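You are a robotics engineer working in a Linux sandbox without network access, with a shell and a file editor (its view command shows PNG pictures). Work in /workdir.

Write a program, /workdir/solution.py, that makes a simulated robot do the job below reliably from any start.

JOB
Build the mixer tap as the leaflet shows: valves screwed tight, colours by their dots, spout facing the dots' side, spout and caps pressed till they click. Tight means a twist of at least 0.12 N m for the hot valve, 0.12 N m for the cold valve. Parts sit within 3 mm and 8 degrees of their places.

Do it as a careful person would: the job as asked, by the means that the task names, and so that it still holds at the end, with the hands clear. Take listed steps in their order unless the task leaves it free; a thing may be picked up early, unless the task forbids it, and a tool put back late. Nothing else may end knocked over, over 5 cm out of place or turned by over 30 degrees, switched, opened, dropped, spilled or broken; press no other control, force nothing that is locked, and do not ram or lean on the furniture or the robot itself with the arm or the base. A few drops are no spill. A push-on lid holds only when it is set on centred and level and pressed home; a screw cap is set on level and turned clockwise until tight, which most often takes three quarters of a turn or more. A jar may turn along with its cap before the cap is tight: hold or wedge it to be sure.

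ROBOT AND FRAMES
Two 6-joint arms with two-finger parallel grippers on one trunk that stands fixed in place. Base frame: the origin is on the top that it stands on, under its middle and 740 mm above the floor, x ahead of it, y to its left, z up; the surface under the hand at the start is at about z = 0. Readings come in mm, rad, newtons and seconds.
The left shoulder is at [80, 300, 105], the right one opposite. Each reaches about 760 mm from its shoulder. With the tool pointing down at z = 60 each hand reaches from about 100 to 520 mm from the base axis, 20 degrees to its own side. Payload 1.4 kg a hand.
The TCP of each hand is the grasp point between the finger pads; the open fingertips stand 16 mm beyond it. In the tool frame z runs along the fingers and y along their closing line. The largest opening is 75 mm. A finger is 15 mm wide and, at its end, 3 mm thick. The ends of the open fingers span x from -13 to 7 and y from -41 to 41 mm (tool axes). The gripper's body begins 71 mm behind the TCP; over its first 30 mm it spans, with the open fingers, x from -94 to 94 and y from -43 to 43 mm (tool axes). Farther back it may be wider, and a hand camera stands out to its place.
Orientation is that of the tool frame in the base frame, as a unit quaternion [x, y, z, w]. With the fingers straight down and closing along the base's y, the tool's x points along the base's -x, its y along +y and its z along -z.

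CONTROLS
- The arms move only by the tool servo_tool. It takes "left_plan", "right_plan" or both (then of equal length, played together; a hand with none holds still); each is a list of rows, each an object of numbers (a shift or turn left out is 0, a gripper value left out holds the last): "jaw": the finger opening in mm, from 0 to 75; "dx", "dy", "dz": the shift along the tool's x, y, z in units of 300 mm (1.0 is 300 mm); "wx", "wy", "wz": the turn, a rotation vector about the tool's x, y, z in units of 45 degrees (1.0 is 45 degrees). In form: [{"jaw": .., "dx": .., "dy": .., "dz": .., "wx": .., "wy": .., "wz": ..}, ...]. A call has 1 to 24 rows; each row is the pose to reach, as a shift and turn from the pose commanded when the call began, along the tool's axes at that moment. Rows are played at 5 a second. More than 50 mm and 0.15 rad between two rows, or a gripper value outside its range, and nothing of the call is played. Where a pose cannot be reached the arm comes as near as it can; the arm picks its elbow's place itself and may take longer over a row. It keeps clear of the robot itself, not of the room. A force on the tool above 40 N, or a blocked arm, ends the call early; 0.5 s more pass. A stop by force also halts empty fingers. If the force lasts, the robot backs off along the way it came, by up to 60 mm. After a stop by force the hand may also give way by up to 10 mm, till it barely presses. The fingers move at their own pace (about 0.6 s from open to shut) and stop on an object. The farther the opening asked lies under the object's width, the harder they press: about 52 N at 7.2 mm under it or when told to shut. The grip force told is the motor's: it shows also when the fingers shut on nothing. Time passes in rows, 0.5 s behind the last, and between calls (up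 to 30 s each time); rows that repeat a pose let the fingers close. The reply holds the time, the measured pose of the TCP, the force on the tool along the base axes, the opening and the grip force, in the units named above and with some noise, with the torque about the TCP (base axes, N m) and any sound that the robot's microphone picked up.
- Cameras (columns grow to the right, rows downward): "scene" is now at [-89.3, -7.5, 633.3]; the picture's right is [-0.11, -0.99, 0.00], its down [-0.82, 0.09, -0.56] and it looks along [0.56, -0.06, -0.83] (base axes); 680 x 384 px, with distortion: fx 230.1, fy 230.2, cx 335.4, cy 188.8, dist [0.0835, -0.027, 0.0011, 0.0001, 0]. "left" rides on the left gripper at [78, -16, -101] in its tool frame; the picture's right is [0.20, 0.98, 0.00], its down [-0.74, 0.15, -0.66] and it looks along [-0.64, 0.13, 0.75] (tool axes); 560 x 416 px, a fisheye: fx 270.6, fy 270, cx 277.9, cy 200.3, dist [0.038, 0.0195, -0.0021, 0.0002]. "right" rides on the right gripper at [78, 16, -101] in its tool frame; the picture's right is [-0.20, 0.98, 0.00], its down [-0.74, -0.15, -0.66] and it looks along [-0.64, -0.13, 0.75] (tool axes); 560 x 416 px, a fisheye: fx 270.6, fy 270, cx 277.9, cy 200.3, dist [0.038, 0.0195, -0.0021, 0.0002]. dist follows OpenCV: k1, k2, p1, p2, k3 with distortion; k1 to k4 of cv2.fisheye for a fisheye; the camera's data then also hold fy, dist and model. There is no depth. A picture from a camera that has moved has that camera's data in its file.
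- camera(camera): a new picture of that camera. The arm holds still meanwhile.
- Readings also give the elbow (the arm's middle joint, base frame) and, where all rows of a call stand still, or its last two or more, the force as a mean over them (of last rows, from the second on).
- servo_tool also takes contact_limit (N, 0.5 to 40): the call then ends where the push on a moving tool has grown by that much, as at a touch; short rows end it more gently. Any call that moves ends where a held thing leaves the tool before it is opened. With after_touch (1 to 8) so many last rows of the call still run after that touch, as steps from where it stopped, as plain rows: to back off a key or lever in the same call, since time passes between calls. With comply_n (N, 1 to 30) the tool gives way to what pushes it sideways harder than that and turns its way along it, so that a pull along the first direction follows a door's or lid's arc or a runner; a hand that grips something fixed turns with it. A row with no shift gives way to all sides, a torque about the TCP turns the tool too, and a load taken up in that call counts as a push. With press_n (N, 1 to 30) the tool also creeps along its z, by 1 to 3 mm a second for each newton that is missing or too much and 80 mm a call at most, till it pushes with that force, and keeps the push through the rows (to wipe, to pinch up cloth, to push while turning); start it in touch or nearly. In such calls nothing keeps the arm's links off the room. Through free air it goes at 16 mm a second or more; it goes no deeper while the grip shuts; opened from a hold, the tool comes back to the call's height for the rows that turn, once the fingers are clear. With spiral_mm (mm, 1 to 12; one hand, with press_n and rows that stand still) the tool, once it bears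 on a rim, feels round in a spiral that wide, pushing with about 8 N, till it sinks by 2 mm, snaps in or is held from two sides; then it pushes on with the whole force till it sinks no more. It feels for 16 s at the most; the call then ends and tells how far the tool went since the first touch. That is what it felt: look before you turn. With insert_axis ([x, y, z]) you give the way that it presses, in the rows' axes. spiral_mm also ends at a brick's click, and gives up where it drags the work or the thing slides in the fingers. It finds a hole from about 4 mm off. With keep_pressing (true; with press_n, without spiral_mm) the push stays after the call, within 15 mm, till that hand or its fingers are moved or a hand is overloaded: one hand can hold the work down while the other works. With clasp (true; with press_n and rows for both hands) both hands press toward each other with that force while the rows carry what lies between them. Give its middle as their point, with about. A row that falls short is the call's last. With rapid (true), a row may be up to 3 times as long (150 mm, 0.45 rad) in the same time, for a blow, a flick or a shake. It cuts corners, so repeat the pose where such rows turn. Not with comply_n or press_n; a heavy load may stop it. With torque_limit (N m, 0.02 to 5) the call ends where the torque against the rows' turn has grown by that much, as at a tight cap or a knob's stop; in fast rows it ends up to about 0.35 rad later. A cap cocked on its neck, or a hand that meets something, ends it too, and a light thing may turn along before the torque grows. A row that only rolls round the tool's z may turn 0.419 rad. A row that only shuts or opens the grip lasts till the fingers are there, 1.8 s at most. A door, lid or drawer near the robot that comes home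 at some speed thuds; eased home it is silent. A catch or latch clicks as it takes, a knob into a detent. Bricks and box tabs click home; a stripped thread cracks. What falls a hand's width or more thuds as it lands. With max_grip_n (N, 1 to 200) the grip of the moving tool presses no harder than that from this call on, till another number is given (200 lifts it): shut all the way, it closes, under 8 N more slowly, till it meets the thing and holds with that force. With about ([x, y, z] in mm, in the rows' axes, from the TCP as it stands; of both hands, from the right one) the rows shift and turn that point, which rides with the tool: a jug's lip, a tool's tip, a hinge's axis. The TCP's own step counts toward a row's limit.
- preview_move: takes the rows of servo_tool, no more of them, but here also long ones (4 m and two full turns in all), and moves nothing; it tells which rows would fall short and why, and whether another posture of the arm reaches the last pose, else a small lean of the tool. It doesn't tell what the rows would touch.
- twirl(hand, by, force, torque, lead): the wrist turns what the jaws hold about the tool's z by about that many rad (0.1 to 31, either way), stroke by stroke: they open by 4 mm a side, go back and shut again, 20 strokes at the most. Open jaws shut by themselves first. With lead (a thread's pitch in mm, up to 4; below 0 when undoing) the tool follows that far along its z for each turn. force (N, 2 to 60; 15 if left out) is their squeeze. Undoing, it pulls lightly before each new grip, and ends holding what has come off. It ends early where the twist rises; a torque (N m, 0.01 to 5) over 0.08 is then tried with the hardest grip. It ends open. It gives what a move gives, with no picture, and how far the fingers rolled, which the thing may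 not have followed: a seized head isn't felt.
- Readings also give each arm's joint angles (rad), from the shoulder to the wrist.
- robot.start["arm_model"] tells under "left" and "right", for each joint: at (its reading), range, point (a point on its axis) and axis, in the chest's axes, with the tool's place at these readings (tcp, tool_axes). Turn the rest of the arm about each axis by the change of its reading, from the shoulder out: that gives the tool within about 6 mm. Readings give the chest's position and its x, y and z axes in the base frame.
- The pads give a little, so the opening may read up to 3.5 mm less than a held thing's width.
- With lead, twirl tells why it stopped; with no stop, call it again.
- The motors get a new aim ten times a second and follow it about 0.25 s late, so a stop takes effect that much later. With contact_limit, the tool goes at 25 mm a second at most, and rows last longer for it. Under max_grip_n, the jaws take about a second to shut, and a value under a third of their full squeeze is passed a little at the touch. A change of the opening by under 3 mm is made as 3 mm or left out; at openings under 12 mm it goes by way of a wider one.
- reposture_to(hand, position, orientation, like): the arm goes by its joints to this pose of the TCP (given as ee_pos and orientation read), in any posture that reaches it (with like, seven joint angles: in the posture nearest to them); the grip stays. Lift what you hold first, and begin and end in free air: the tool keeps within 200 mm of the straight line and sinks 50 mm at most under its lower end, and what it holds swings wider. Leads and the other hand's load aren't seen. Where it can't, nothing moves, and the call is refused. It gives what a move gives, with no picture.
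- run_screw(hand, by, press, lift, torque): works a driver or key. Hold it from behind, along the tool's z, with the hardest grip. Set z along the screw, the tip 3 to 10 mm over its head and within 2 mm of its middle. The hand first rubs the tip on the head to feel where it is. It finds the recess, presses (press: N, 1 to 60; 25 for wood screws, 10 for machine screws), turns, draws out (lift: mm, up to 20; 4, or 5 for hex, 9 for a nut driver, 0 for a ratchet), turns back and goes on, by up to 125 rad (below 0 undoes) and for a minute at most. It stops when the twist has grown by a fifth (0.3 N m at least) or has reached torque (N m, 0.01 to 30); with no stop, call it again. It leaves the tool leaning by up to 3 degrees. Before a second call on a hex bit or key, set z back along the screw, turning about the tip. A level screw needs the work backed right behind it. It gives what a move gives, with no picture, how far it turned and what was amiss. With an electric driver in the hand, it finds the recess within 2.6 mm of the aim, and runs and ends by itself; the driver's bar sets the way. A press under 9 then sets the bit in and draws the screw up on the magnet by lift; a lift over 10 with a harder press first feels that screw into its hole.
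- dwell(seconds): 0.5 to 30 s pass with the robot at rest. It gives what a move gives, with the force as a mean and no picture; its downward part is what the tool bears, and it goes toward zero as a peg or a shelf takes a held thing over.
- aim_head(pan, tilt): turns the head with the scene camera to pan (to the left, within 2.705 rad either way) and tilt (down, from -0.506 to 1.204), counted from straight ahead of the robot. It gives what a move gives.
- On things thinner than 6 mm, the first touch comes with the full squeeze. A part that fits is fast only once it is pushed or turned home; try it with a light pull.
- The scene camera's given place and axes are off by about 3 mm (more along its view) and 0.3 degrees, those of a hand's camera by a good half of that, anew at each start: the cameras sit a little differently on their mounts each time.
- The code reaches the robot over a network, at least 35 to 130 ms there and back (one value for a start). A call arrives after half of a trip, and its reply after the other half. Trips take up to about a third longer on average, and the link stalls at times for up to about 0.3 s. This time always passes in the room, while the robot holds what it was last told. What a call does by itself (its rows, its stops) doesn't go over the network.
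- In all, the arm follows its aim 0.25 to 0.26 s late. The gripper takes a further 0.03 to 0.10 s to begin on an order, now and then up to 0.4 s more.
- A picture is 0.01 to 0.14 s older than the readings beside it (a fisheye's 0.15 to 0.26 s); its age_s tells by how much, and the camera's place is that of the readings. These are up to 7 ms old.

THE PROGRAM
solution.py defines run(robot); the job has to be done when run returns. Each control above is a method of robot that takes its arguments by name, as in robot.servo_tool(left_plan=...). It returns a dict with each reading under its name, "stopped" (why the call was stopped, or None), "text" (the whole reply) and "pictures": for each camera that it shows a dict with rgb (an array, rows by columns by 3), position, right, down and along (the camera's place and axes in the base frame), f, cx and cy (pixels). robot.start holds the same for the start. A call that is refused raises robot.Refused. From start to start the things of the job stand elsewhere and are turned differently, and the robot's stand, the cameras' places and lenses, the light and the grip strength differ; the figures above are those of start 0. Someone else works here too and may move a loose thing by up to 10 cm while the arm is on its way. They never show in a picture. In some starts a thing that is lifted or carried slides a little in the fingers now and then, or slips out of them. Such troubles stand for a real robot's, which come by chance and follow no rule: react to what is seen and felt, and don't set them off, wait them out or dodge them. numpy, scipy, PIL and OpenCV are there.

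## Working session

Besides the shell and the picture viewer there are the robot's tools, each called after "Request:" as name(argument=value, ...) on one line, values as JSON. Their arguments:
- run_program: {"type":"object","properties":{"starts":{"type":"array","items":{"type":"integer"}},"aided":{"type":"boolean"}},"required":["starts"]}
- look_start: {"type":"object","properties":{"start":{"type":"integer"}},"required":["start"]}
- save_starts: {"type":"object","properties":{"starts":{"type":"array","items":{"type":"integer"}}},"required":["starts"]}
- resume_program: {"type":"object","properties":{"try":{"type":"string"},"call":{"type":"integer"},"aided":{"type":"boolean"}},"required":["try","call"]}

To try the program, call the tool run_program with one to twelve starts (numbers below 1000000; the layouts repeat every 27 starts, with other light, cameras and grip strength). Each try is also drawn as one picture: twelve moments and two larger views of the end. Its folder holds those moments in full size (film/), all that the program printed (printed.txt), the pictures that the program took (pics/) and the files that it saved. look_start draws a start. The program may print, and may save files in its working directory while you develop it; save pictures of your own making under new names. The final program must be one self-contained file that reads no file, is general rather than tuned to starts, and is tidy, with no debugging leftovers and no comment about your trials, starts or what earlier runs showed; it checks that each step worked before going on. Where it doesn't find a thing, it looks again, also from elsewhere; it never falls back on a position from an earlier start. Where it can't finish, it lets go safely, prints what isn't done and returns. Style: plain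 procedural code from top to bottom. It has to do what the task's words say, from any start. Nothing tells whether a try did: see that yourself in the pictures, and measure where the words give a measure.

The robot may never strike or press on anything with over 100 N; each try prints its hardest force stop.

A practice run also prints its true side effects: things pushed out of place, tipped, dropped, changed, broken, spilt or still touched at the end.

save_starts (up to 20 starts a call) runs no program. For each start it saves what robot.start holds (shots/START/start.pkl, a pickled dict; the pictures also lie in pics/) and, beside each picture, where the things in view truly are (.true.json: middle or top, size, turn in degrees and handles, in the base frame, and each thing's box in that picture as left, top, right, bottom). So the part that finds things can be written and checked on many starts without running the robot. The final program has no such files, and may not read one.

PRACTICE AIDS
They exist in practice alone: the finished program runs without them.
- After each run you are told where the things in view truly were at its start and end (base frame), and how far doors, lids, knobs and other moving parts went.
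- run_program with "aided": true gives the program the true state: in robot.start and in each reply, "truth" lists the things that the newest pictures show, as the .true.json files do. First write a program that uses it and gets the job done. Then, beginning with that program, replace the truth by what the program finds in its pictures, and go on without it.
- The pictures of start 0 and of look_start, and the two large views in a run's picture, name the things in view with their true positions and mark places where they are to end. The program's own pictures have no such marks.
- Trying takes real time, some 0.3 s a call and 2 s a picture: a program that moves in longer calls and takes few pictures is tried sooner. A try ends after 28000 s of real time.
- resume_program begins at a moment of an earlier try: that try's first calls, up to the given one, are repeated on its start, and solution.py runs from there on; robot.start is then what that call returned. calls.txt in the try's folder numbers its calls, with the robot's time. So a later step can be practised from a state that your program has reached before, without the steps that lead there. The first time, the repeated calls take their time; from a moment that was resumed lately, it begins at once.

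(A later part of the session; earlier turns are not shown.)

Request:
run_program(starts=[91,92,93,94,95,96,97,98,99,100,101,102], aided=true)

```text
start 91: the program ran to its end; ended at 1599 s after 823 calls; force stops 0; side effects: none; picture: runs/062_start91/film.png
truly, at the start (base frame, mm): valve cover middle [271.0, -46.0, 13.0], turned 115.0 degrees; cross handle middle [306.0, 478.0, 9.0], turned 170.0 degrees; valve cover middle [84.0, 156.0, 13.0], turned 10.0 degrees; cross handle middle [149.0, -245.0, 9.0], turned -10.0 degrees; hot valve middle [547.0, 181.0, 11.0], turned 0.0 degrees; index cap middle [70.0, 82.0, 6.0], turned -102.0 degrees; cold valve middle [600.0, 258.0, 11.0], turned -146.0 degrees; index cap middle [410.0, 305.0, 6.0], turned -18.0 degrees; spout middle [189.0, -104.0, 88.0], turned -135.0 degrees; tap leaflet middle [507.0, -113.0, 133.0], turned -136.0 degrees
truly, at the end (base frame, mm): valve cover middle [308.0, 167.0, 75.0], turned 160.0 degrees; cross handle middle [308.0, 166.0, 97.0], turned 45.0 degrees; valve cover middle [202.0, 60.0, 75.0], turned 25.0 degrees; cross handle middle [202.0, 60.0, 97.0], turned -47.0 degrees; index cap middle [308.0, 166.0, 113.0], turned -133.0 degrees; index cap middle [202.0, 60.0, 113.0], turned -32.0 degrees; spout middle [224.0, 143.0, 123.0], turned -135.0 degrees
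The tap is built.

start 92: the program ran to its end; ended at 1355 s after 707 calls; force stops 0; side effects: none; picture: runs/062_start92/film.png
truly, at the start (base frame, mm): cross handle middle [430.0, 116.0, 9.0], turned -147.0 degrees; valve cover middle [72.0, 74.0, 13.0], turned 128.0 degrees; cross handle middle [241.0, 278.0, 9.0], turned -71.0 degrees; hot valve middle [474.0, 202.0, 11.0], turned -123.0 degrees; index cap middle [135.0, 19.0, 6.0], turned 19.0 degrees; cold valve middle [442.0, 314.0, 11.0], turned 67.0 degrees; index cap middle [473.0, 489.0, 6.0], turned 103.0 degrees; spout middle [260.0, -33.0, 88.0], turned -135.0 degrees; tap leaflet middle [596.0, 46.0, 133.0], turned -139.0 degrees
truly, at the end (base frame, mm): valve cover middle [273.0, 131.0, 75.0], turned -133.0 degrees; cross handle middle [273.0, 131.0, 97.0], turned 134.0 degrees; valve cover middle [379.0, 237.0, 75.0], turned -173.0 degrees; cross handle middle [378.0, 237.0, 97.0], turned -46.0 degrees; index cap middle [378.0, 237.0, 113.0], turned 81.0 degrees; index cap middle [272.0, 131.0, 113.0], turned 45.0 degrees; spout middle [295.0, 214.0, 123.0], turned -135.0 degrees
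The tap is built.

start 93: the program ran to its end; ended at 1482 s after 761 calls; force stops 0; side effects: none; picture: runs/062_start93/film.png
truly, at the start (base frame, mm): valve cover middle [289.0, -366.0, 13.0], turned 125.0 degrees; cross handle middle [249.0, -294.0, 9.0], turned 70.0 degrees; valve cover middle [675.0, -396.0, 13.0], turned -9.0 degrees; cross handle middle [585.0, -509.0, 9.0], turned -111.0 degrees; hot valve middle [323.0, -76.0, 11.0], turned -158.0 degrees; index cap middle [551.0, -689.0, 6.0], turned 60.0 degrees; cold valve middle [402.0, -39.0, 11.0], turned -78.0 degrees; index cap middle [232.0, 134.0, 6.0], turned -170.0 degrees; spout middle [599.0, -306.0, 88.0], turned -45.0 degrees; tap leaflet middle [548.0, 49.0, 133.0], turned -39.0 degrees
truly, at the end (base frame, mm): valve cover middle [329.0, -188.0, 75.0], turned 77.0 degrees; cross handle middle [328.0, -187.0, 97.0], turned 45.0 degrees; valve cover middle [435.0, -294.0, 75.0], turned -69.0 degrees; cross handle middle [435.0, -294.0, 97.0], turned -134.0 degrees; index cap middle [329.0, -187.0, 113.0], turned 88.0 degrees; index cap middle [435.0, -293.0, 113.0], turned -173.0 degrees; spout middle [351.0, -270.0, 123.0], turned -46.0 degrees
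The tap is built.

start 94: the program ran to its end; ended at 1509 s after 778 calls; force stops 0; side effects: none; picture: runs/062_start94/film.png
truly, at the start (base frame, mm): valve cover middle [691.0, 413.0, 13.0], turned -28.0 degrees; cross handle middle [724.0, 238.0, 9.0], turned 35.0 degrees; valve cover middle [222.0, 173.0, 13.0], turned 108.0 degrees; cross handle middle [171.0, 1.0, 9.0], turned 117.0 degrees; hot valve middle [427.0, 291.0, 11.0], turned -158.0 degrees; index cap middle [93.0, -140.0, 6.0], turned -1.0 degrees; cold valve middle [521.0, 347.0, 11.0], turned -52.0 degrees; index cap middle [604.0, 419.0, 6.0], turned -99.0 degrees; spout middle [260.0, -104.0, 88.0], turned -135.0 degrees; tap leaflet middle [569.0, -19.0, 133.0], turned -143.0 degrees
truly, at the end (base frame, mm): valve cover middle [273.0, 61.0, 75.0], turned -73.0 degrees; cross handle middle [272.0, 60.0, 97.0], turned 50.0 degrees; valve cover middle [379.0, 166.0, 75.0], turned 33.0 degrees; cross handle middle [378.0, 166.0, 97.0], turned 136.0 degrees; index cap middle [378.0, 166.0, 113.0], turned 74.0 degrees; index cap middle [272.0, 60.0, 113.0], turned -128.0 degrees; spout middle [295.0, 143.0, 123.0], turned -135.0 degrees
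The tap is built.

start 95: the program ran to its end; ended at 1490 s after 789 calls; force stops 0; side effects: none; picture: runs/062_start95/film.png
truly, at the start (base frame, mm): valve cover middle [639.0, 179.0, 13.0], turned 112.0 degrees; cross handle middle [679.0, 336.0, 9.0], turned -77.0 degrees; valve cover middle [179.0, 173.0, 13.0], turned 27.0 degrees; cross handle middle [140.0, -167.0, 9.0], turned -155.0 degrees; hot valve middle [448.0, 125.0, 15.0], turned -59.0 degrees; index cap middle [106.0, -107.0, 6.0], turned -93.0 degrees; cold valve middle [601.0, 127.0, 11.0], turned 146.0 degrees; index cap middle [429.0, 335.0, 6.0], turned -99.0 degrees; spout middle [260.0, -104.0, 88.0], turned -135.0 degrees; tap leaflet middle [589.0, -110.0, 133.0], turned -134.0 degrees
truly, at the end (base frame, mm): valve cover middle [273.0, 60.0, 75.0], turned 11.0 degrees; cross handle middle [272.0, 60.0, 97.0], turned 135.0 degrees; valve cover middle [379.0, 166.0, 75.0], turned 146.0 degrees; cross handle middle [378.0, 166.0, 97.0], turned -47.0 degrees; index cap middle [378.0, 166.0, 113.0], turned -77.0 degrees; index cap middle [272.0, 60.0, 113.0], turned -117.0 degrees; spout middle [295.0, 143.0, 123.0], turned -135.0 degrees
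The tap is built.

start 96: the program ran to its end; ended at 1854 s after 889 calls; force stops 0; side effects: none; picture: runs/062_start96/film.png
truly, at the start (base frame, mm): valve cover middle [249.0, 156.0, 13.0], turned 21.0 degrees; cross handle middle [580.0, 496.0, 9.0], turned -52.0 degrees; valve cover middle [379.0, -23.0, 13.0], turned 162.0 degrees; cross handle middle [167.0, 187.0, 9.0], turned -108.0 degrees; hot valve middle [522.0, 127.0, 11.0], turned 98.0 degrees; index cap middle [82.0, -47.0, 6.0], turned -76.0 degrees; cold valve middle [610.0, 202.0, 11.0], turned 36.0 degrees; index cap middle [455.0, 376.0, 6.0], turned 42.0 degrees; spout middle [260.0, -104.0, 88.0], turned -135.0 degrees; tap leaflet middle [525.0, -131.0, 133.0], turned -130.0 degrees
truly, at the end (base frame, mm): valve cover middle [378.0, 167.0, 75.0], turned 110.0 degrees; cross handle middle [378.0, 166.0, 97.0], turned -136.0 degrees; valve cover middle [272.0, 60.0, 75.0], turned 102.0 degrees; cross handle middle [272.0, 60.0, 97.0], turned -139.0 degrees; index cap middle [272.0, 60.0, 113.0], turned -93.0 degrees; spout middle [296.0, 144.0, 123.0], turned -137.0 degrees
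The tap is built.

start 97: the program ran to its end; ended at 1629 s after 868 calls; force stops 0; side effects: none; picture: runs/062_start97/film.png
truly, at the start (base frame, mm): valve cover middle [304.0, 135.0, 13.0], turned 114.0 degrees; cross handle middle [195.0, -82.0, 9.0], turned 60.0 degrees; valve cover middle [452.0, -170.0, 13.0], turned -93.0 degrees; cross handle middle [537.0, -182.0, 9.0], turned 174.0 degrees; hot valve middle [234.0, -4.0, 11.0], turned 163.0 degrees; index cap middle [730.0, -6.0, 6.0], turned 115.0 degrees; cold valve middle [177.0, 44.0, 11.0], turned 161.0 degrees; index cap middle [89.0, -43.0, 6.0], turned 135.0 degrees; spout middle [640.0, 107.0, 88.0], turned 0.0 degrees; tap leaflet middle [487.0, 354.0, 133.0], turned 1.0 degrees
truly, at the end (base frame, mm): valve cover middle [515.0, 0.0, 75.0], turned 159.0 degrees; cross handle middle [365.0, 0.0, 97.0], turned 2.0 degrees; valve cover middle [365.0, 0.0, 75.0], turned -14.0 degrees; cross handle middle [515.0, 0.0, 97.0], turned 179.0 degrees; index cap middle [365.0, 0.0, 113.0], turned 136.0 degrees; index cap middle [515.0, 0.0, 113.0], turned 106.0 degrees; spout middle [440.0, -43.0, 123.0], turned 0.0 degrees
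The tap is built.

start 98: the program ran to its end; ended at 1553 s after 816 calls; force stops 1, the hardest at 40 N; side effects: none; picture: runs/062_start98/film.png
truly, at the start (base frame, mm): valve cover middle [415.0, 304.0, 13.0], turned 0.0 degrees; cross handle middle [265.0, 397.0, 9.0], turned -117.0 degrees; valve cover middle [227.0, 179.0, 13.0], turned -30.0 degrees; cross handle middle [143.0, 5.0, 9.0], turned 5.0 degrees; hot valve middle [469.0, 75.0, 11.0], turned 169.0 degrees; index cap middle [210.0, -188.0, 6.0], turned -11.0 degrees; cold valve middle [605.0, 149.0, 11.0], turned -32.0 degrees; index cap middle [663.0, 164.0, 6.0], turned -148.0 degrees; spout middle [260.0, -104.0, 88.0], turned -135.0 degrees; tap leaflet middle [496.0, -169.0, 133.0], turned -145.0 degrees
truly, at the end (base frame, mm): valve cover middle [378.0, 166.0, 75.0], turned -124.0 degrees; cross handle middle [272.0, 60.0, 97.0], turned -134.0 degrees; valve cover middle [272.0, 60.0, 75.0], turned -64.0 degrees; cross handle middle [378.0, 166.0, 97.0], turned 46.0 degrees; index cap middle [378.0, 166.0, 113.0], turned 80.0 degrees; index cap middle [272.0, 60.0, 113.0], turned 91.0 degrees; spout middle [296.0, 144.0, 123.0], turned -137.0 degrees
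The tap is built.

start 99: the program ran to its end; ended at 1705 s after 813 calls; force stops 0; side effects: none; picture: runs/062_start99/film.png
truly, at the start (base frame, mm): valve cover middle [497.0, 493.0, 13.0], turned 103.0 degrees; cross handle middle [210.0, 215.0, 9.0], turned -178.0 degrees; valve cover middle [330.0, -239.0, 13.0], turned -39.0 degrees; cross handle middle [147.0, 29.0, 9.0], turned -79.0 degrees; hot valve middle [538.0, 79.0, 11.0], turned 63.0 degrees; index cap middle [29.0, -153.0, 6.0], turned -22.0 degrees; cold valve middle [647.0, 213.0, 11.0], turned 102.0 degrees; index cap middle [708.0, 318.0, 6.0], turned 65.0 degrees; spout middle [260.0, -104.0, 88.0], turned -135.0 degrees; tap leaflet middle [596.0, -64.0, 133.0], turned -134.0 degrees
truly, at the end (base frame, mm): valve cover middle [378.0, 166.0, 75.0], turned -30.0 degrees; cross handle middle [379.0, 166.0, 97.0], turned -132.0 degrees; valve cover middle [273.0, 60.0, 75.0], turned -69.0 degrees; cross handle middle [272.0, 60.0, 97.0], turned -47.0 degrees; index cap middle [272.0, 60.0, 113.0], turned 65.0 degrees; spout middle [295.0, 143.0, 123.0], turned -134.0 degrees
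The tap is built.

start 100: the program ran to its end; ended at 1566 s after 811 calls; force stops 0; side effects: none; picture: runs/062_start100/film.png
truly, at the start (base frame, mm): valve cover middle [240.0, 601.0, 13.0], turned 163.0 degrees; cross handle middle [447.0, 580.0, 9.0], turned 102.0 degrees; valve cover middle [27.0, 119.0, 13.0], turned -149.0 degrees; cross handle middle [213.0, -47.0, 9.0], turned -73.0 degrees; hot valve middle [327.0, 418.0, 11.0], turned 159.0 degrees; index cap middle [374.0, -137.0, 6.0], turned 39.0 degrees; cold valve middle [384.0, 645.0, 11.0], turned 179.0 degrees; index cap middle [287.0, 739.0, 6.0], turned 59.0 degrees; spout middle [357.0, 60.0, 88.0], turned -90.0 degrees; tap leaflet middle [563.0, 303.0, 133.0], turned -87.0 degrees
truly, at the end (base frame, mm): valve cover middle [250.0, 335.0, 75.0], turned 116.0 degrees; cross handle middle [250.0, 335.0, 97.0], turned 89.0 degrees; valve cover middle [250.0, 185.0, 75.0], turned -42.0 degrees; cross handle middle [250.0, 185.0, 97.0], turned 0.0 degrees; index cap middle [250.0, 335.0, 113.0], turned 131.0 degrees; index cap middle [250.0, 185.0, 113.0], turned 0.0 degrees; spout middle [207.0, 261.0, 123.0], turned -92.0 degrees
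The tap is built.

start 101: the program ran to its end; ended at 1418 s after 748 calls; force stops 0; side effects: none; picture: runs/062_start101/film.png
truly, at the start (base frame, mm): valve cover middle [293.0, 299.0, 13.0], turned -89.0 degrees; cross handle middle [473.0, 81.0, 9.0], turned -53.0 degrees; valve cover middle [197.0, -92.0, 13.0], turned 34.0 degrees; cross handle middle [228.0, 170.0, 9.0], turned 17.0 degrees; hot valve middle [658.0, 224.0, 11.0], turned 3.0 degrees; index cap middle [153.0, -6.0, 6.0], turned 172.0 degrees; cold valve middle [412.0, 373.0, 11.0], turned -34.0 degrees; index cap middle [400.0, 543.0, 6.0], turned 36.0 degrees; spout middle [295.0, -69.0, 88.0], turned -135.0 degrees; tap leaflet middle [694.0, 19.0, 133.0], turned -142.0 degrees
truly, at the end (base frame, mm): valve cover middle [308.0, 95.0, 75.0], turned -150.0 degrees; cross handle middle [414.0, 202.0, 98.0], turned -137.0 degrees; valve cover middle [414.0, 202.0, 75.0], turned 50.0 degrees; cross handle middle [307.0, 96.0, 97.0], turned 43.0 degrees; index cap middle [308.0, 95.0, 113.0], turned -24.0 degrees; spout middle [331.0, 179.0, 123.0], turned -135.0 degrees
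The tap is built.

start 102: the program ran to its end; ended at 1814 s after 907 calls; force stops 0; side effects: none; picture: runs/062_start102/film.png
truly, at the start (base frame, mm): valve cover middle [569.0, 309.0, 13.0], turned 151.0 degrees; cross handle middle [235.0, 176.0, 9.0], turned 179.0 degrees; valve cover middle [346.0, -48.0, 13.0], turned 90.0 degrees; cross handle middle [105.0, 156.0, 9.0], turned 91.0 degrees; hot valve middle [498.0, 104.0, 11.0], turned 24.0 degrees; index cap middle [-41.0, -125.0, 6.0], turned 128.0 degrees; cold valve middle [607.0, 135.0, 11.0], turned 136.0 degrees; index cap middle [559.0, 392.0, 6.0], turned 138.0 degrees; spout middle [224.0, -139.0, 88.0], turned -135.0 degrees; tap leaflet middle [497.0, -186.0, 133.0], turned -143.0 degrees
truly, at the end (base frame, mm): valve cover middle [237.0, 24.0, 75.0], turned 65.0 degrees; cross handle middle [343.0, 131.0, 97.0], turned 136.0 degrees; valve cover middle [343.0, 131.0, 75.0], turned 47.0 degrees; cross handle middle [237.0, 24.0, 97.0], turned 42.0 degrees; index cap middle [343.0, 131.0, 113.0], turned 98.0 degrees; index cap middle [237.0, 25.0, 113.0], turned -12.0 degrees; spout middle [260.0, 108.0, 123.0], turned -136.0 degrees
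The tap is built.
```

```bash
cd /workdir; cp -r src src_062; python3 summ.py 062
```

```text
062_start91 o18 calls 823 cpu 203 | 108:va-ho L~ o L w z-0.3 | 225:va-co L~ o L w miss@283 feed!287 z0.25 | 356:co-ho L z-1.7 | 402:co-co R z-1.2 | 453:ha-ho L w z-0.5/-0 | 504:ha-co L drag@504 reach@505 R drag@508 L drag@513 L drag@518 p4 p4 o L drag@535 p4 p4 p4 p4 p4 o R z-0.2/1 | 603:ca-ho L w snap F0 z-0.5 | 643:sq-ha o z0.02/2 o z-0.2/3 | 649:ca-co L w snap F20 z-1.0 | 700:sq-ha o z-0.0/-1 o z0.01/-0 | 704:sp-No R w miss@743 miss@759 w z2.52/1 true0 t1 snap F14 z-1.3/-0 | 809:sq-ha o z-0.1/-0 o z-0.2/0 | 816:sq-ha o z0.11/-1 o z-0.2/-1
062_start92 o9 calls 707 cpu 190 | 80:va-ho L w z-0.1 | 167:va-co L w miss@205 miss@227 feed!231 o L w pspiral z0.56 | 333:co-ho L z-0.4 | 377:co-co L z-0.5 | 424:ha-ho L w z-0.4/1 | 469:ha-co L w z-0.3/-1 | 515:ca-ho L w snap F22 z-0.8 | 566:sq-ha o z-0.1/-1 o z0.21/-2 | 571:ca-co L w c? w c? snap F20 z-2.0 | 624:sq-ha o z-0.0/-2 o z0.21/-0 | 628:sp-No R w w z2.07/0 true0 t0 snap F20 z-1.5/0 | 693:sq-ha o z-0.2/-4 o z0.04/0 | 700:sq-ha o z0.01/-0 o z0.08/-1
062_start93 o22 calls 761 cpu 188 | 108:va-ho L~ o R w miss@169 z-0.0 | 236:va-co R w miss@270 miss@290 pspiral z-0.1 | 362:co-ho R z-0.0 | 410:co-co R z-1.1 | 457:ha-ho R w z-0.1/-1 | 502:ha-co R w c? z-0.5/-1 | 548:ca-ho R w snap F21 z-2.5 | 605:sq-ha o z0.05/-11 o z0.27/-11 take_again@609 o z0.10/0 o z-0.1/0 | 629:ca-co R w snap F17 z-1.4 | 677:sq-ha o z-0.0/1 o z-0.1/3 | 684:sp-No R w w w w z-0.9/2 w z-0.1/0 w z1.59/-1 true0 t1 snap F14 z-2.3/-3 | 749:sq-ha o z0.01/0 o z0.03/0 | 754:sq-ha o z0.11/-1 o z0.20/0
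062_start94 o19 calls 778 cpu 167 | 129:va-ho L z-0.1 | 201:va-co L~ o L w miss@258 miss@275 pspiral z-0.0 | 345:co-ho L z-0.9 | 391:co-co L z-1.0 | 439:ha-ho L w z-0.1/0 | 483:ha-co L drag@483 p4 p4 p4 p4 p4 p4 o3 L w z-0.1/1 | 556:ca-ho L held@570 w snap F23 z-0.9 | 620:sq-ha o z-0.1/0 o z-0.1/1 | 625:ca-co L w c? w h? c? snap F17 z-2.4 | 676:sq-ha o z0.05/-1 o z0.19/0 | 682:sp-No R w miss@719 w z1.12/-0 true0 t0 snap F20 z-3.2/-1 | 762:sq-ha o z-0.1/0 o z0.23/1 | 769:sq-ha o z-0.0/7 o z-0.0/1 o z-0.0/2
062_start95 o9 calls 789 cpu 198 | 92:va-ho L z-0.0 | 168:va-co L z0.34 | 246:co-ho L z-0.5 | 297:co-co L z-0.9 | 343:ha-ho L back_out!344 pick_up!344 L back_out!344 w z-0.7/1 | 397:ha-co L w miss@435 miss@460 feed!465 miss@489 miss@509 feed!513 o R w z-0.2/-1 | 577:ca-ho L h? w w snap F19 z-0.3 | 630:sq-ha o z-0.0/-1 o z0.22/-1 | 635:ca-co L w c? snap F22 z-2.3 | 683:sq-ha o z0.22/0 o z-0.0/1 | 688:sp-No R w w z1.27/-1 true0 t1 snap F14 z-2.2/-0 | 748:sq-ha o z-0.0/-1 o z0.03/-1 | 755:sq-ha o z0.38/6 o z-0.0/11 take_again@762 o z-0.0/2 o z0.04/1
062_start96 o36 calls 889 cpu 207 | 187:va-ho L miss@217 miss@231 pspiral miss@250 feed!255 w w pspiral z0.01 | 324:va-co L~ o L w miss@379 z-0.0 | 441:co-ho L z-0.6 | 493:co-co R z-0.9 | 544:ha-ho L w z-0.7/-0 | 591:ha-co L STOP@601(the held thing left th) pick_up!602 o4 is_upturned!610 L w back_out!650 z-0.2/1 | 655:ca-ho R refit!660 pick_up!660 o L w miss@707 snap F22 z-3.5 | 745:sq-ha o z0.07/-0 o z-0.0/-1 | 749:ca-co L w snap F0 z-2.9 | 786:sq-ha o z-0.2/2 o z0.17/0 | 792:sp-No R w miss@830 w z1.87/0 true0 t0 snap F21 z-2.5/-3 | 874:sq-ha o z-0.0/-1 o z0.05/-0 | 882:sq-ha o z-0.0/-4 o z0.12/-4
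062_start97 o4 calls 868 cpu 151 | 72:va-ho L z-0.1 | 173:va-co L~ h? h? o R w reach@224 reach@226 reach@228 w c? miss@246 w c? miss@265 c? w z-0.0 | 400:co-ho R z-0.8 | 447:co-co L z-1.3 | 493:ha-ho R c? w z-0.6/-4 | 546:ha-co R w c? z-0.2/-2 | 591:ca-ho R drag@591 p4 p4 p4 p4 o R drag@614 p4 p4 o R drag@634 p4 p4 p4 p4 o R w snap F24 z-1.6 | 709:sq-ha o z-0.3/6 o z0.08/1 | 714:ca-co R refit!717 pick_up!717 R w c? snap F20 z-1.8 | 778:sq-ha o z0.19/-1 o z0.05/-2 | 782:sp-No L refit!787 w w z2.05/0 true0 t0 snap F18 z-2.4/1 | 854:sq-ha o z0.14/-2 o z0.19/-5 | 861:sq-ha o z0.17/2 o z0.02/2
062_start98 o4 calls 816 cpu 239 | 71:va-ho L~ o L z0.35 | 175:va-co L~ o R z0.16 | 279:co-ho L STOP@292(the held thing left th) feed!292 L z-1.0 | 342:co-co o L z-0.7 | 393:ha-ho L refit!396 pick_up!396 L w z-0.6/1 | 447:ha-co o L STOP@463(the held thing left th) feed!463 o4 is_upturned!475 L w z-0.7/-1 | 524:ca-ho L held@538 w snap F23 z-0.8 | 587:sq-ha o z0.01/1 o z-0.0/1 | 592:ca-co L w c? w c? snap F19 z-2.4 | 648:sq-ha o z0.41/-12 o z-0.1/-12 take_again@653 o z-0.2/1 o z-0.1/3 | 670:sp-No R refit!675 w w miss@707 w miss@726 miss@743 w w z1.83/-0 true0 t2 snap STOP@799(the force on the tool ) F24 z-2.9/1 | 802:sq-ha o z0.03/1 o z0.00/4 | 809:sq-ha o z0.13/2 o z0.18/-2
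062_start99 o20 calls 813 cpu 201 | 127:va-ho L~ o L z0.28 | 236:va-co L~ o L w z0.27 | 340:co-ho L z-0.6 | 389:co-co R z-0.8 | 436:ha-ho L z-0.3/2 | 476:ha-co L z-0.6/-1 | 514:ca-ho L pick_up!516 L drag@516 p4 p4 p4 o L held@549 w c? back_out!584 snap F19 z-1.0 | 598:sq-ha o z0.05/4 o z0.17/3 | 604:ca-co L refit!606 pick_up!606 L drag@606 p4 p4 p4 p4 p4 p4 p4 reach@626 o2 L w snap F19 z-2.8 | 687:sq-ha o z-0.1/-5 o z-0.1/-6 take_again@691 o z-0.0/1 o z-0.0/0 | 715:sp-No R w w z1.18/0 true0 t0 snap F18 z-1.3/0 | 774:sq-ha o z0.02/3 o z-0.2/3 | 781:sq-ha o z-0.1/4 o z-0.1/4 take_again@787 o z-0.0/-4 o z0.14/-2
062_start100 o25 calls 811 cpu 175 | 134:va-ho L~ o L w miss@195 feed!199 o L w c? z-0.0 | 299:va-co L z-0.2 | 377:co-ho L z-0.6 | 424:co-co L z-0.9 | 472:ha-ho L zNone o z0.50/-0 | 515:ha-co L refit!518 pick_up!518 o L zNone o z-0.9/-1 | 570:ca-ho L w snap F18 z-0.6 | 624:sq-ha o z0.02/-3 o z0.01/-0 | 630:ca-co L w snap F18 z-0.9 | 680:sq-ha o z-0.0/-1 o z0.16/-3 | 686:sp-No R refit!691 w w w miss@730 nw true-1 t1 snap F22 z-2.5/-1 | 780:sq-ha o z0.13/-3 o z-0.2/3 | 788:sq-ha o z0.19/-4 o z0.16/-5 take_again@793 o z0.12/-1 o z0.19/1
062_start101 o8 calls 748 cpu 156 | 81:va-ho L~ o L w miss@144 feed!148 o L miss@197 pspiral z-0.2 | 263:va-co L w miss@299 z0.12 | 364:co-ho L refit!366 pick_up!366 L z-0.3 | 420:co-co o L z-0.9 | 468:ha-ho L w z-0.2/0 | 514:ha-co L w z-0.5/2 | 560:ca-ho L w snap F22 z-2.6 | 613:sq-ha o z-0.1/-1 o z0.23/-1 | 619:ca-co L w snap F20 z-1.2 | 667:sq-ha o z0.03/-2 o z0.16/-4 | 673:sp-No R w w z0.72/1 true-1 t1 snap F21 z-2.2/-0 | 734:sq-ha o z0.23/-1 o z0.26/-2 | 741:sq-ha o z0.11/-4 o z0.07/-4
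062_start102 o14 calls 907 cpu 236 | 114:va-ho L~ o L w z0.51 | 228:va-co L~ pick_up!238 o L~ pick_up!253 o L~ h? h? o R z-0.1 | 368:co-ho L z-0.9 | 420:co-co L z-0.2 | 463:ha-ho L w z-0.2/-3 | 507:ha-co R pick_up!512 R pick_up!514 o8 R reach@556 held@556 reach@558 reach@561 reach@564 w z-0.5/-1 | 600:ca-ho R w c? snap F11 z-0.7 | 646:sq-ha o z0.03/-7 o z-0.0/-11 take_again@654 o z-0.0/4 o z-0.1/1 | 671:ca-co L pick_up!681 o L w c? snap F20 z-0.7 | 737:sq-ha o z-0.2/1 o z0.54/1 | 742:sp-No R w miss@780 miss@797 miss@817 w z2.83/0 true0 t1 snap F21 z-2.5/-2 | 870:sq-ha o z-0.0/-1 o z0.12/1 | 877:sq-ha o z-0.0/4 o z-0.3/5 take_again@882 o z-0.0/-1 o z0.08/-3
```

```bash
cd /workdir; cat src/a_kin.py src/b_space.py
```

```text
"""Builds the mixer tap: valves, covers, cross handles, caps, spout. Lengths in mm, angles in rad."""
import cv2
import numpy as np
from scipy.optimize import least_squares
from scipy.spatial.transform import Rotation

UP = np.array([0.0, 0.0, 1.0])
FLAT = np.array([1.0, 1.0, 0.0])
SIDE = {"left": 1.0, "right": -1.0}
OTHER = {"left": "right", "right": "left"}

# Per hand: calibration, commanded pose, camera mount, the part it holds and postures it could not get to.
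ARM = {hand: dict(fix=np.zeros(15), calibrated=False, aim=None, mount=None, held=None, barred=[]) for hand in SIDE}
# The robot, its newest readings, and what is known of the table.
NOW = {}
WORLD = dict(board=None, board_guess=None, board_views=[], edges=None, fixtures={}, parts=[], cells=[], spots=[], unseen=[],
             search_centre=None, doubts={}, fallen=set(), clutter=55.0, misses=0)


# ------------------------------------------------------------------ geometry

def unit(v):
    v = np.asarray(v, float)
    return v / (np.linalg.norm(v, axis=-1, keepdims=True) + 1e-12)


def length(v):
    return np.linalg.norm(v, axis=-1)


def rot(axis, angle):
    """Rotation matrices about a coordinate axis."""
    angle = np.asarray(angle, float)
    i, j = (axis + 1) % 3, (axis + 2) % 3
    R = np.zeros(angle.shape + (3, 3))
    R[..., axis, axis] = 1
    R[..., i, i] = R[..., j, j] = np.cos(angle)
    R[..., j, i] = np.sin(angle)
    R[..., i, j] = -np.sin(angle)
    return R


def turn(vector):
    return Rotation.from_rotvec(vector).as_matrix()


def turn_vector(R):
    return Rotation.from_matrix(R).as_rotvec()


def turn_onto(a, b):
    """The shortest rotation that takes direction a onto direction b."""
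    axis = np.cross(unit(a), unit(b))
    return turn(unit(axis + 1e-9) * np.arctan2(length(axis), unit(a) @ unit(b)))


def yaw_of(R):
    return np.arctan2(R[1, 0] - R[0, 1], R[0, 0] + R[1, 1])


def tilt_of(R):
    return np.arccos(np.clip(R[2, 2], -1, 1))


def tool_axes(yaw, pitch):
    """Fingers down, then leaned toward the heading yaw by pitch; they close across that heading."""
    return rot(2, yaw) @ rot(1, -np.asarray(pitch)) @ np.diag([-1.0, 1.0, -1.0])


def chain(a, b):
    """Poses are (position, axes). Returns pose b, given in the frame of pose a, in a's outer frame."""
    return a[0] + (a[1] @ b[0][..., None])[..., 0], a[1] @ b[1]


def inverse(a):
    R = np.swapaxes(a[1], -1, -2)
    return -(R @ a[0][..., None])[..., 0], R


def shifted(pose, shift):
    return pose[0] + shift, pose[1]


def swung(pose, pivot, angles):
    """A pose turned about the upright line through a pivot."""
    turns = rot(2, angles)
    return chain((pivot - turns @ pivot, turns), pose)


# ------------------------------------------------------------------ arm kinematics

UPPER, FORE, FORE_BEND, WRIST, HAND, CRANK = 264.0, 252.24, 0.2402, 73.9, 166.4, 43.8
JOINT_LOW = np.array([-2.583, -1.536, 0.035, -1.536, 0.035, -2.059])
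JOINT_HIGH = np.array([3.019, 2.059, 3.054, 1.536, 3.107, 2.059])
HOME = np.array([0.0, 0.43, 1.27, np.pi - 1.7, np.pi / 2, 0.0])


def arm_foot(hand):
    return np.array([60.0, 300.0 * SIDE[hand], 0.0])


def forward(hand, q):
    """The tool pose as the motors read it, and the points along the arm."""
    s = SIDE[hand]
    swing = rot(2, -s * q[..., 0])
    shoulder = arm_foot(hand) + 105 * UP + 20 * swing[..., 0]
    elbow = shoulder + UPPER * (swing @ rot(1, q[..., 1]))[..., 2]
    wrist = elbow + FORE * (swing @ rot(1, q[..., 1] + q[..., 2] - FORE_BEND))[..., 2]
    link = swing @ rot(1, q[..., 1] + q[..., 2] + q[..., 3])
    knuckle = wrist + WRIST * link[..., 2]
    R = link @ rot(0, -s * (q[..., 4] - np.pi / 2)) @ rot(2, -s * q[..., 5])
    return (knuckle + HAND * R[..., 2] + CRANK * R[..., 0], R), (shoulder, elbow, wrist, knuckle, link)


def backward(hand, pose):
    """Joint angles for a pose, and how far the elbow is from being stretched out."""
    s = SIDE[hand]
    p, R = pose
    c = p - HAND * R[..., 2] - CRANK * R[..., 0] - arm_foot(hand) - 105 * UP
    swing = np.arctan2(c[..., 1], c[..., 0])
    M = rot(2, -swing) @ R
    pitch = np.arctan2(M[..., 0, 2], M[..., 2, 2]) % (2 * np.pi)
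    out = np.hypot(c[..., 0], c[..., 1]) - 20 - WRIST * np.sin(pitch)
    high = c[..., 2] - WRIST * np.cos(pitch)
    cosine = (out ** 2 + high ** 2 - UPPER ** 2 - FORE ** 2) / (2 * UPPER * FORE)
    bend = np.arccos(np.clip(cosine, -1, 1))
    lift = np.arctan2(out, high) - np.arctan2(FORE * np.sin(bend), UPPER + FORE * np.cos(bend))
    q = [-s * swing, lift, bend + FORE_BEND, pitch - lift - bend - FORE_BEND,
         np.pi / 2 + s * np.arcsin(np.clip(M[..., 1, 2], -1, 1)), -s * np.arctan2(M[..., 1, 0], M[..., 1, 1])]
    return np.stack(q, -1), np.where(cosine > 1, 1 - cosine, bend / 2) - 0.04


def true_pose(hand, q, fix=None):
    """Where the tool really is at these joint readings. fix: joint offsets, arm shift, camera shift and turn."""
    fix = ARM[hand]["fix"] if fix is None else fix
    return shifted(forward(hand, q + fix[:6])[0], fix[6:9])


def joints_for(hand, pose):
    """Joint readings that put the real tool at a pose, and the room left to the nearest limit."""
    fix = ARM[hand]["fix"]
    real, slack = backward(hand, shifted(pose, -fix[6:9]))
    q = real - fix[:6]
    return q, np.minimum(joint_room(hand, q), slack)


def joint_room(hand, q):
    real = q + ARM[hand]["fix"][:6]
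    room = np.minimum(np.minimum(q, real) - JOINT_LOW, JOINT_HIGH - np.maximum(q, real)).min(-1) - 0.01
    return np.minimum(room, (q[..., 2] - FORE_BEND) / 2 - 0.04)


def true_camera(hand, q, fix=None):
    fix = ARM[hand]["fix"] if fix is None else fix
    return chain(chain(true_pose(hand, q, fix), ARM[hand]["mount"]), (fix[9:12], turn(fix[12:15])))


def read_pose(hand):
    return np.array(NOW[hand + "_ee_pos"], float), Rotation.from_quat(NOW[hand + "_orientation"]).as_matrix()


def joints(hand):
    """The joint readings, reckoned from the tool's pose where that agrees, since it is read more finely."""
    q, coarse = backward(hand, read_pose(hand))[0], np.delete(NOW[hand + "_joint angles"], 2)
    return q if np.abs(q - coarse).max() < 0.1 else coarse


def tool_pose(hand):
    return true_pose(hand, joints(hand))


def opening(hand):
    return NOW[hand + "_grip_width"]


# ------------------------------------------------------------------ shapes

# A part's frame has its origin under its foot and z along its axis. The spout's outlet lies toward -y.
# The board's frame has x from the red dot to the blue one, and the dots toward -y.
SOCKET_X = {"hot": -75.0, "cold": 75.0, None: 0.0}
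SOCKET_TOP = 61.0
STEPS = [(kind, side) for kind in ("valve", "cover", "handle", "cap") for side in ("hot", "cold")] + [("spout", None)]
SEAT_Z = {"valve": 42.0, "cover": 62.0, "handle": 88.5, "cap": 106.5, "spout": 43.0}
STEM_TOP = 112.0
BLOCK_HOLES = (-40.0, 40.0)
HOLE_FLOOR = 7.0
ARC_CENTRE = np.array([0, -45, 105.2])
SPOUT_ARC = ARC_CENTRE + rot(0, np.linspace(0, np.pi, 19)) @ [0, 45, 0]
SPOUT_LINE = np.vstack([[0, 0, 35], SPOUT_ARC[::3], [0, -90, 80.6]])
MIDDLES = {"valve": 35 * UP, "cover": 13 * UP, "handle": 8.5 * UP, "cap": 6 * UP, "spout": np.array([0, -35, 80.0])}
# The height of a part's middle when it lies on its side, and its tilt then.
ON_SIDE = {"cover": (18.3, 90), "cap": (9.3, 90), "spout": (12.7, 93)}


def middle(kind, pose):
    return pose[0] + pose[1] @ MIDDLES[kind]


def with_middle(kind, point, axes):
    return point - axes @ MIDDLES[kind], axes


def on_side(kind, spot, yaw, way):
    """The pose of a part that has tipped over one way or the other on a spot of the table."""
    height, tilt = ON_SIDE[kind]
    return with_middle(kind, spot + height * UP, rot(2, yaw) @ rot(1, way * np.radians(tilt)))


def is_upright(pose):
    return tilt_of(pose[1]) < 0.5


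def solid(centre, half, R=np.eye(3), radius=0.0):
    """A box, grown by a radius across its z: also an upright cylinder."""
    return np.asarray(centre, float), np.asarray(half, float), R, float(radius)


def rod(a, b, radius):
    a, b = np.asarray(a, float), np.asarray(b, float)
    return solid((a + b) / 2, [0, 0, length(b - a) / 2], turn_onto(UP, b - a), radius)


def column(low, high, radius, x=0.0, y=0.0):
    return solid([x, y, (low + high) / 2], [0, 0, (high - low) / 2], radius=radius)


def moved(solids, pose):
    return [(pose[0] + pose[1] @ c, half, pose[1] @ R, radius) for c, half, R, radius in solids]


def solid_distance(shape, P):
    centre, half, R, radius = shape
    q = np.abs((P - centre) @ R) - half
    x, y, z = q[..., 0], q[..., 1], q[..., 2]
    across = np.hypot(np.maximum(x, 0), np.maximum(y, 0)) + np.minimum(np.maximum(x, y), 0) - radius
    return np.hypot(np.maximum(across, 0), np.maximum(z, 0)) + np.minimum(np.maximum(across, z), 0)


SOLIDS = {
    "valve": [column(0, 19, 9), column(19, 34, 12), column(34, 46, 6.5), column(46, 70, 3.2)],
    "cover": [column(0, 18, 18.5), column(18, 26, 14)],
    "handle": [column(0, 17, 11), rod([-29, 0, 8.5], [29, 0, 8.5], 6), rod([0, -29, 8.5], [0, 29, 8.5], 6)],
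    "cap": [column(0, 12.5, 9.5)],
    "spout": [column(0, 19.5, 10), column(19.5, 36, 16)] + [rod(a, b, 10) for a, b in zip(SPOUT_LINE, SPOUT_LINE[1:])],
    "board": [solid([0, 0, 7.5], [134.5, 54.4, 7.5]), solid([0, 0, 25.5], [100, 26, 10.5])]
             + [column(30, SOCKET_TOP, 19, x) for x in SOCKET_X.values()],
    "block": [solid([0, 0, 13], [75, 30, 13])],
    "stand": [solid([0, 0, 13], [35, 30, 13]), solid([0, -68, 3], [19.5, 39, 3]), column(0, 82, 8, 0, -90)],
    "leaflet": [solid([0, -24, 130], [210, 10, 150], rot(0, -0.468)), solid([0, 25, 50], [210, 72, 50]),
                solid([0, 35, 160], [210, 42, 70])],
    "wall": [solid([0, 300, 400], [2000, 300, 600])],
}
# Balls (x, y, z, radius) that fill a part while it is carried.
BALLS = {
    "valve": np.array([[0, 0, z, r] for z, r in ((6, 9), (14, 9), (26, 12), (40, 7), (52, 5), (65, 5))], float),
    "cover": np.array([[x, y, 11, 11] for x, y in ((8, 0), (-8, 0), (0, 8), (0, -8))] + [[0, 0, 14, 13]], float),
    "handle": np.array([[x, y, 8.5, 8] for x, y in ((0, 0), (22, 0), (-22, 0), (0, 22), (0, -22))], float),
    "cap": np.array([[x, y, 6, 6] for x, y in ((4, 0), (-4, 0), (0, 4), (0, -4))], float),
    "spout": np.array([[0, 0, 9, 10], [0, 0, 26, 16], [0, 0, 55, 11], [0, 0, 80, 11], [0, -90, 85, 12]]
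                      + [[*p, 12] for p in SPOUT_LINE[1:-1]], float),
}
POST = [column(0, 35, 50), column(0, 110, 38), rod([-3, 0, 100], [-180, 0, 640], 22)]
HEAD = [column(600, 720, 60, -130)]
FINGER = np.array([(x, r, z, r) for z, r, back, count in (
    (14.5, 1.5, -11, 4), (9, 2, -18, 5), (2, 2.5, -25, 5), (-6, 3.5, -33, 5), (-15, 5, -42, 4), (-26, 7, -54, 4),
    (-38, 10, -74, 4), (-52, 14, -99, 4)) for x in np.linspace(5 - r, back + r, count)])
ARM_RADII = np.array([39.0] * 5 + [37.0] * 5 + [45.0, 37.0, 37.0, 37.0])


def tool_balls(hand, jaw):
    """Balls that fill the fingers, the gripper's body and the camera, in the tool frame."""
    finger, s = FINGER + [0, jaw / 2, 0, 0], SIDE[hand]
    body = [(x, y, -72, 12) for x in (-90, -65, -37, -9) for y in (-39, -13, 13, 39)]
    body += [(-44, 0, z, 31) for z in (-100, -125, -150, -175)] + [(-86, 0, -95, 18), (85, -17 * s, -105, 18)]
    body += [(85 - d, -17 * s * (1 - d / 130), -105 - 0.15 * d, 7) for d in (22, 36, 50, 64, 78, 92)]
    return np.vstack([finger, finger * [1, -1, 1, 1], body])


def arm_balls(hand, q, fix=None):
    fix = ARM[hand]["fix"] if fix is None else fix
    pose, (shoulder, elbow, wrist, knuckle, link) = forward(hand, q + fix[:6])
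    knee = wrist - 245 * (link @ rot(1, -q[..., 3]))[..., 2]
    points = [shoulder + t * (elbow - shoulder) for t in (0.2, 0.4, 0.6, 0.8, 1)]
    points += [knee + t * (wrist - knee) for t in (0, 0.2, 0.4, 0.6, 0.8, 1)]
    points += [wrist + 35 * link[..., 2], knuckle - 55 * link[..., 0], knuckle - 78 * link[..., 0]]
    share = np.linspace(0, 1, len(points))[:, None]
    return shifted(pose, fix[6:9]), np.stack(points, -2) + share * fix[6:9]


def arm_mount(hand):
    return [column(0, 150, 68, *arm_foot(hand)[:2]), solid(arm_foot(hand), [48, 118, 62])]


def hand_solids(hand):
    """The gripper's body and fingers, in the tool frame."""
    return [solid([-46, 0, -122], [54, 60, 74])] + [
        solid([5 - wide, sign * (opening(hand) / 2 + thick), z], [wide, thick, high]) for sign in (-1, 1)
        for wide, thick, z, high in ((12, 2, 8, 8), (21, 4, -9, 9), (40, 10, -33, 15))]


def arm_solids(hand, q):
    tool, A = arm_balls(hand, q)
    camera = rod([0, 0, -115], [104, -17 * SIDE[hand], -105], 22)
    return ([rod(A[0], A[4], 40), rod(A[5], A[10], 42), rod(A[10], A[13], 45)] + moved(hand_solids(hand) + [camera], tool)
            + [solid(a, [0, 0, 40], radius=40) for a in A[[4, 5, 10, 13]]])


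def held_pose(hand):
    return chain(tool_pose(hand), ARM[hand]["held"]["in_hand"])


def held_solids(hands=SIDE):
    return [s for hand in hands if ARM[hand]["held"] for s in moved(SOLIDS[ARM[hand]["held"]["kind"]], held_pose(hand))]


def table_solids(*without):
    """The fixtures and every part that is not in a hand, less the parts and fixtures' poses named."""
    things = [(name.split()[0], pose, pose) for name, pose in WORLD["fixtures"].items()]
    things += [(part["kind"], part["pose"], part) for part in WORLD["parts"] if part["pose"]]
    return [s for kind, pose, thing in things if not any(thing is w for w in without) for s in moved(SOLIDS[kind], pose)]


def obstacles(hand, *without, other=None):
    """All that an arm has to keep clear of besides the post, with the other arm at these joint readings or where it is."""
    other = joints(OTHER[hand]) if other is None else other
    return table_solids(*without) + arm_mount(OTHER[hand]) + arm_solids(OTHER[hand], other) + held_solids([OTHER[hand]])


def load_balls(kind, in_hand):
    balls = BALLS[kind].copy()
    balls[:, :3] = in_hand[0] + balls[:, :3] @ in_hand[1].T
    return balls


def least_gap(P, radii, solids):
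    """For each row of balls, the least gap to the solids near it."""
    gap, low, high = np.full(len(P), 999.0), P.min(1) - 90, P.max(1) + 90
    for shape in solids:
        extent = np.abs(shape[2]) @ (shape[1] + shape[3] * FLAT)
        near = np.nonzero(((low < shape[0] + extent) & (high > shape[0] - extent)).all(1))[0]
        if len(near):
            gap[near] = np.minimum(gap[near], (solid_distance(shape, P[near]) - radii).min(1))
    return gap


def body_gap(hand, tool, radii, arm):
    """The least gap between the balls of a tool and of its arm, the arm's mount and the post."""
    few = np.r_[0, 2 * len(FINGER) - 1, 2 * len(FINGER):2 * len(FINGER) + 16:3, 2 * len(FINGER) + 16:len(radii)]
    return np.min([least_gap(tool, radii, POST + HEAD + arm_mount(hand)), least_gap(arm, ARM_RADII + 20, POST + HEAD),
                   (length(tool[:, few, None] - arm[:, None, :8]) - radii[few, None] - ARM_RADII[:8]).min((1, 2))], 0)


def clearance(hand, q, jaw, solids, load=None, slack=0.01, on_table=False):
    """The tool's height over the table, and the arm's least gap to all else. slack widens the tool far from the TCP.

    The robot guards its body by the motors' readings, and can't steer the wrist across the arm's upright axis."""
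    q, bare = np.atleast_2d(q), tool_balls(hand, jaw)
    balls = bare if load is None else np.vstack([bare, load])
    (p, R), arm = arm_balls(hand, q)
    tool, radii = p[:, None] + balls[:, :3] @ R.transpose(0, 2, 1), balls[:, 3] + slack * length(balls[:, :3])
    height = (tool[..., 2] - radii + 4 * on_table * (np.arange(len(balls)) < 2 * len(FINGER))).min(1)
    gap = body_gap(hand, tool, radii, arm)
    near = gap < 70
    if near.any():
        (p, R), links = arm_balls(hand, q[near], np.zeros(15))
        gap[near] = np.minimum(gap[near], body_gap(hand, p[:, None] + bare[:, :3] @ R.transpose(0, 2, 1), bare[:, 3], links) - 7)
    out = ((forward(hand, q)[1][3] - arm_foot(hand)) * rot(2, -SIDE[hand] * q[:, 0])[..., 0]).sum(1)
    gaps = [gap, out - 30, (arm[..., 2] - ARM_RADII).min(1), least_gap(tool, radii, solids), least_gap(arm, ARM_RADII, solids)]
    return np.c_[height, np.min(gaps, 0)]


# ------------------------------------------------------------------ paths through free air

LEVERS = np.array([600, 550, 450, 260, 200, 130.0])
RANDOM = np.random.default_rng(1)


def joint_line(a, b):
    count = int(np.ceil(np.abs((b - a) * LEVERS).sum() / 20)) + 1
    return a + np.linspace(0, 1, count + 1)[:, None] * (b - a)


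def way_cost(hand, corners):
    """The length of the tool's way, which counts for more high up and at the table's edge."""
    Q = np.vstack([joint_line(a, b) for a, b in zip(corners, corners[1:])])
    P = true_pose(hand, Q)[0]
    steps = length(np.diff(P, axis=0)) + 0.25 * length(np.diff(Q, axis=0) * LEVERS)
    return steps @ (1 + P[1:, 2] / 120 + 3 * ~on_table(P[1:], 80)) + 25 * len(corners)


def search_path(start, goal, free):
    """Joins two postures by two random trees through postures that are free. None if they don't meet."""
    def grow(tree, toward, limit):
        i = np.argmin(length((np.array(tree[0]) - toward) * LEVERS))
        Q = joint_line(tree[0][i], toward)
        good = free(Q[:limit])
        count = len(good) if good.all() else np.argmin(good) - 1
        if count < 2:
            return False, None
        tree[0].append(Q[count - 1])
        tree[1].append(i)
        return count == len(Q), Q[count - 1]

    low = np.maximum(JOINT_LOW + 0.1, np.minimum(start, goal) - 0.9)
    high = np.minimum(JOINT_HIGH - 0.1, np.maximum(start, goal) + 0.9)
    low[2] = max(low[2], FORE_BEND + 0.2)
    trees = [([start], [-1]), ([goal], [-1])]
    for step in range(700):
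        tree, other = trees[step % 2], trees[1 - step % 2]
        nearby = tree[0][RANDOM.integers(len(tree[0]))] + RANDOM.normal(0, 0.2, 6)
        new = grow(tree, RANDOM.uniform(low, high) if step % 3 else np.clip(nearby, low, high), 25)[1]
        if new is not None and grow(other, new, None)[0]:
            break
    else:
        return None
    halves = []
    for nodes, parents in trees:
        i, half = len(nodes) - 1, []
        while i >= 0:
            half.append(nodes[i])
            i = parents[i]
        halves.append(half)
    return halves[0][::-1] + halves[1][1:]


def cut_corners(path, joined):
    for _ in range(30):
        if len(path) > 2:
            i, j = np.sort(RANDOM.choice(len(path) - 1, 2, replace=False))
            a, b = (path[k] + RANDOM.random() * (path[k + 1] - path[k]) for k in (i, j))
            if joined(a, b):
                path = path[:i + 1] + [a, b] + path[j + 1:]
    corners, i = path[:1], 0
    while i < len(path) - 1:
        i = next((j for j in range(len(path) - 1, i + 1, -1) if joined(path[i], path[j])), i + 1)
        corners.append(path[i])
    return corners


def draw_tight(hand, path, joined):
    """Moves and adds corners wherever that makes a path shorter and lower."""
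    cost = way_cost(hand, path)
    for _ in range(400):
        i = RANDOM.integers(1, len(path))
        j = i + (i < len(path) - 1 and RANDOM.random() < 0.8)
        halfway = (path[i - 1] + path[j]) / 2
        corner = halfway + (path[i] - halfway) * (j - i) * RANDOM.uniform(0.6, 1.1) + RANDOM.normal(0, RANDOM.uniform(5, 50) / LEVERS)
        trial = path[:i] + [corner] + path[j:]
        trial_cost = way_cost(hand, trial)
        if trial_cost < cost - 2 and joint_room(hand, corner) > 0.08 and joined(path[i - 1], corner) and joined(corner, path[j]):
            path, cost = trial, trial_cost
    return path


def plan_path(hand, start, goal, jaw, solids, load, margin, slack):
    """Corners of a joint path that keeps the margin, or near its ends what gap the ends have. A load is carried short and low."""
    ends = np.array([start, goal])
    end_gaps = clearance(hand, ends, jaw, solids, load, slack)

    def free(Q):
        near_ends = (end_gaps - 1.5 + length((Q[:, None] - ends) * LEVERS)[..., None] * [0.3, 0.12]).min(1)
        return (clearance(hand, Q, jaw, solids, load, slack) >= np.minimum([margin + WORLD["clutter"], margin], near_ends)).all(1)

    def joined(a, b):
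        Q = joint_line(a, b)
        return free(Q[2::5]).all() and free(Q).all() if len(Q) > 12 else free(Q).all()

    paths = [[start, goal]] if joined(start, goal) else []
    for _ in range(0 if paths else 1 if load is None else 4):
        path = search_path(start, goal, free)
        if not path:
            break
        paths.append(cut_corners(path, joined))
    path = min(paths, key=lambda path: way_cost(hand, path), default=None)
    return path if load is None or not path else draw_tight(hand, path, joined)
```

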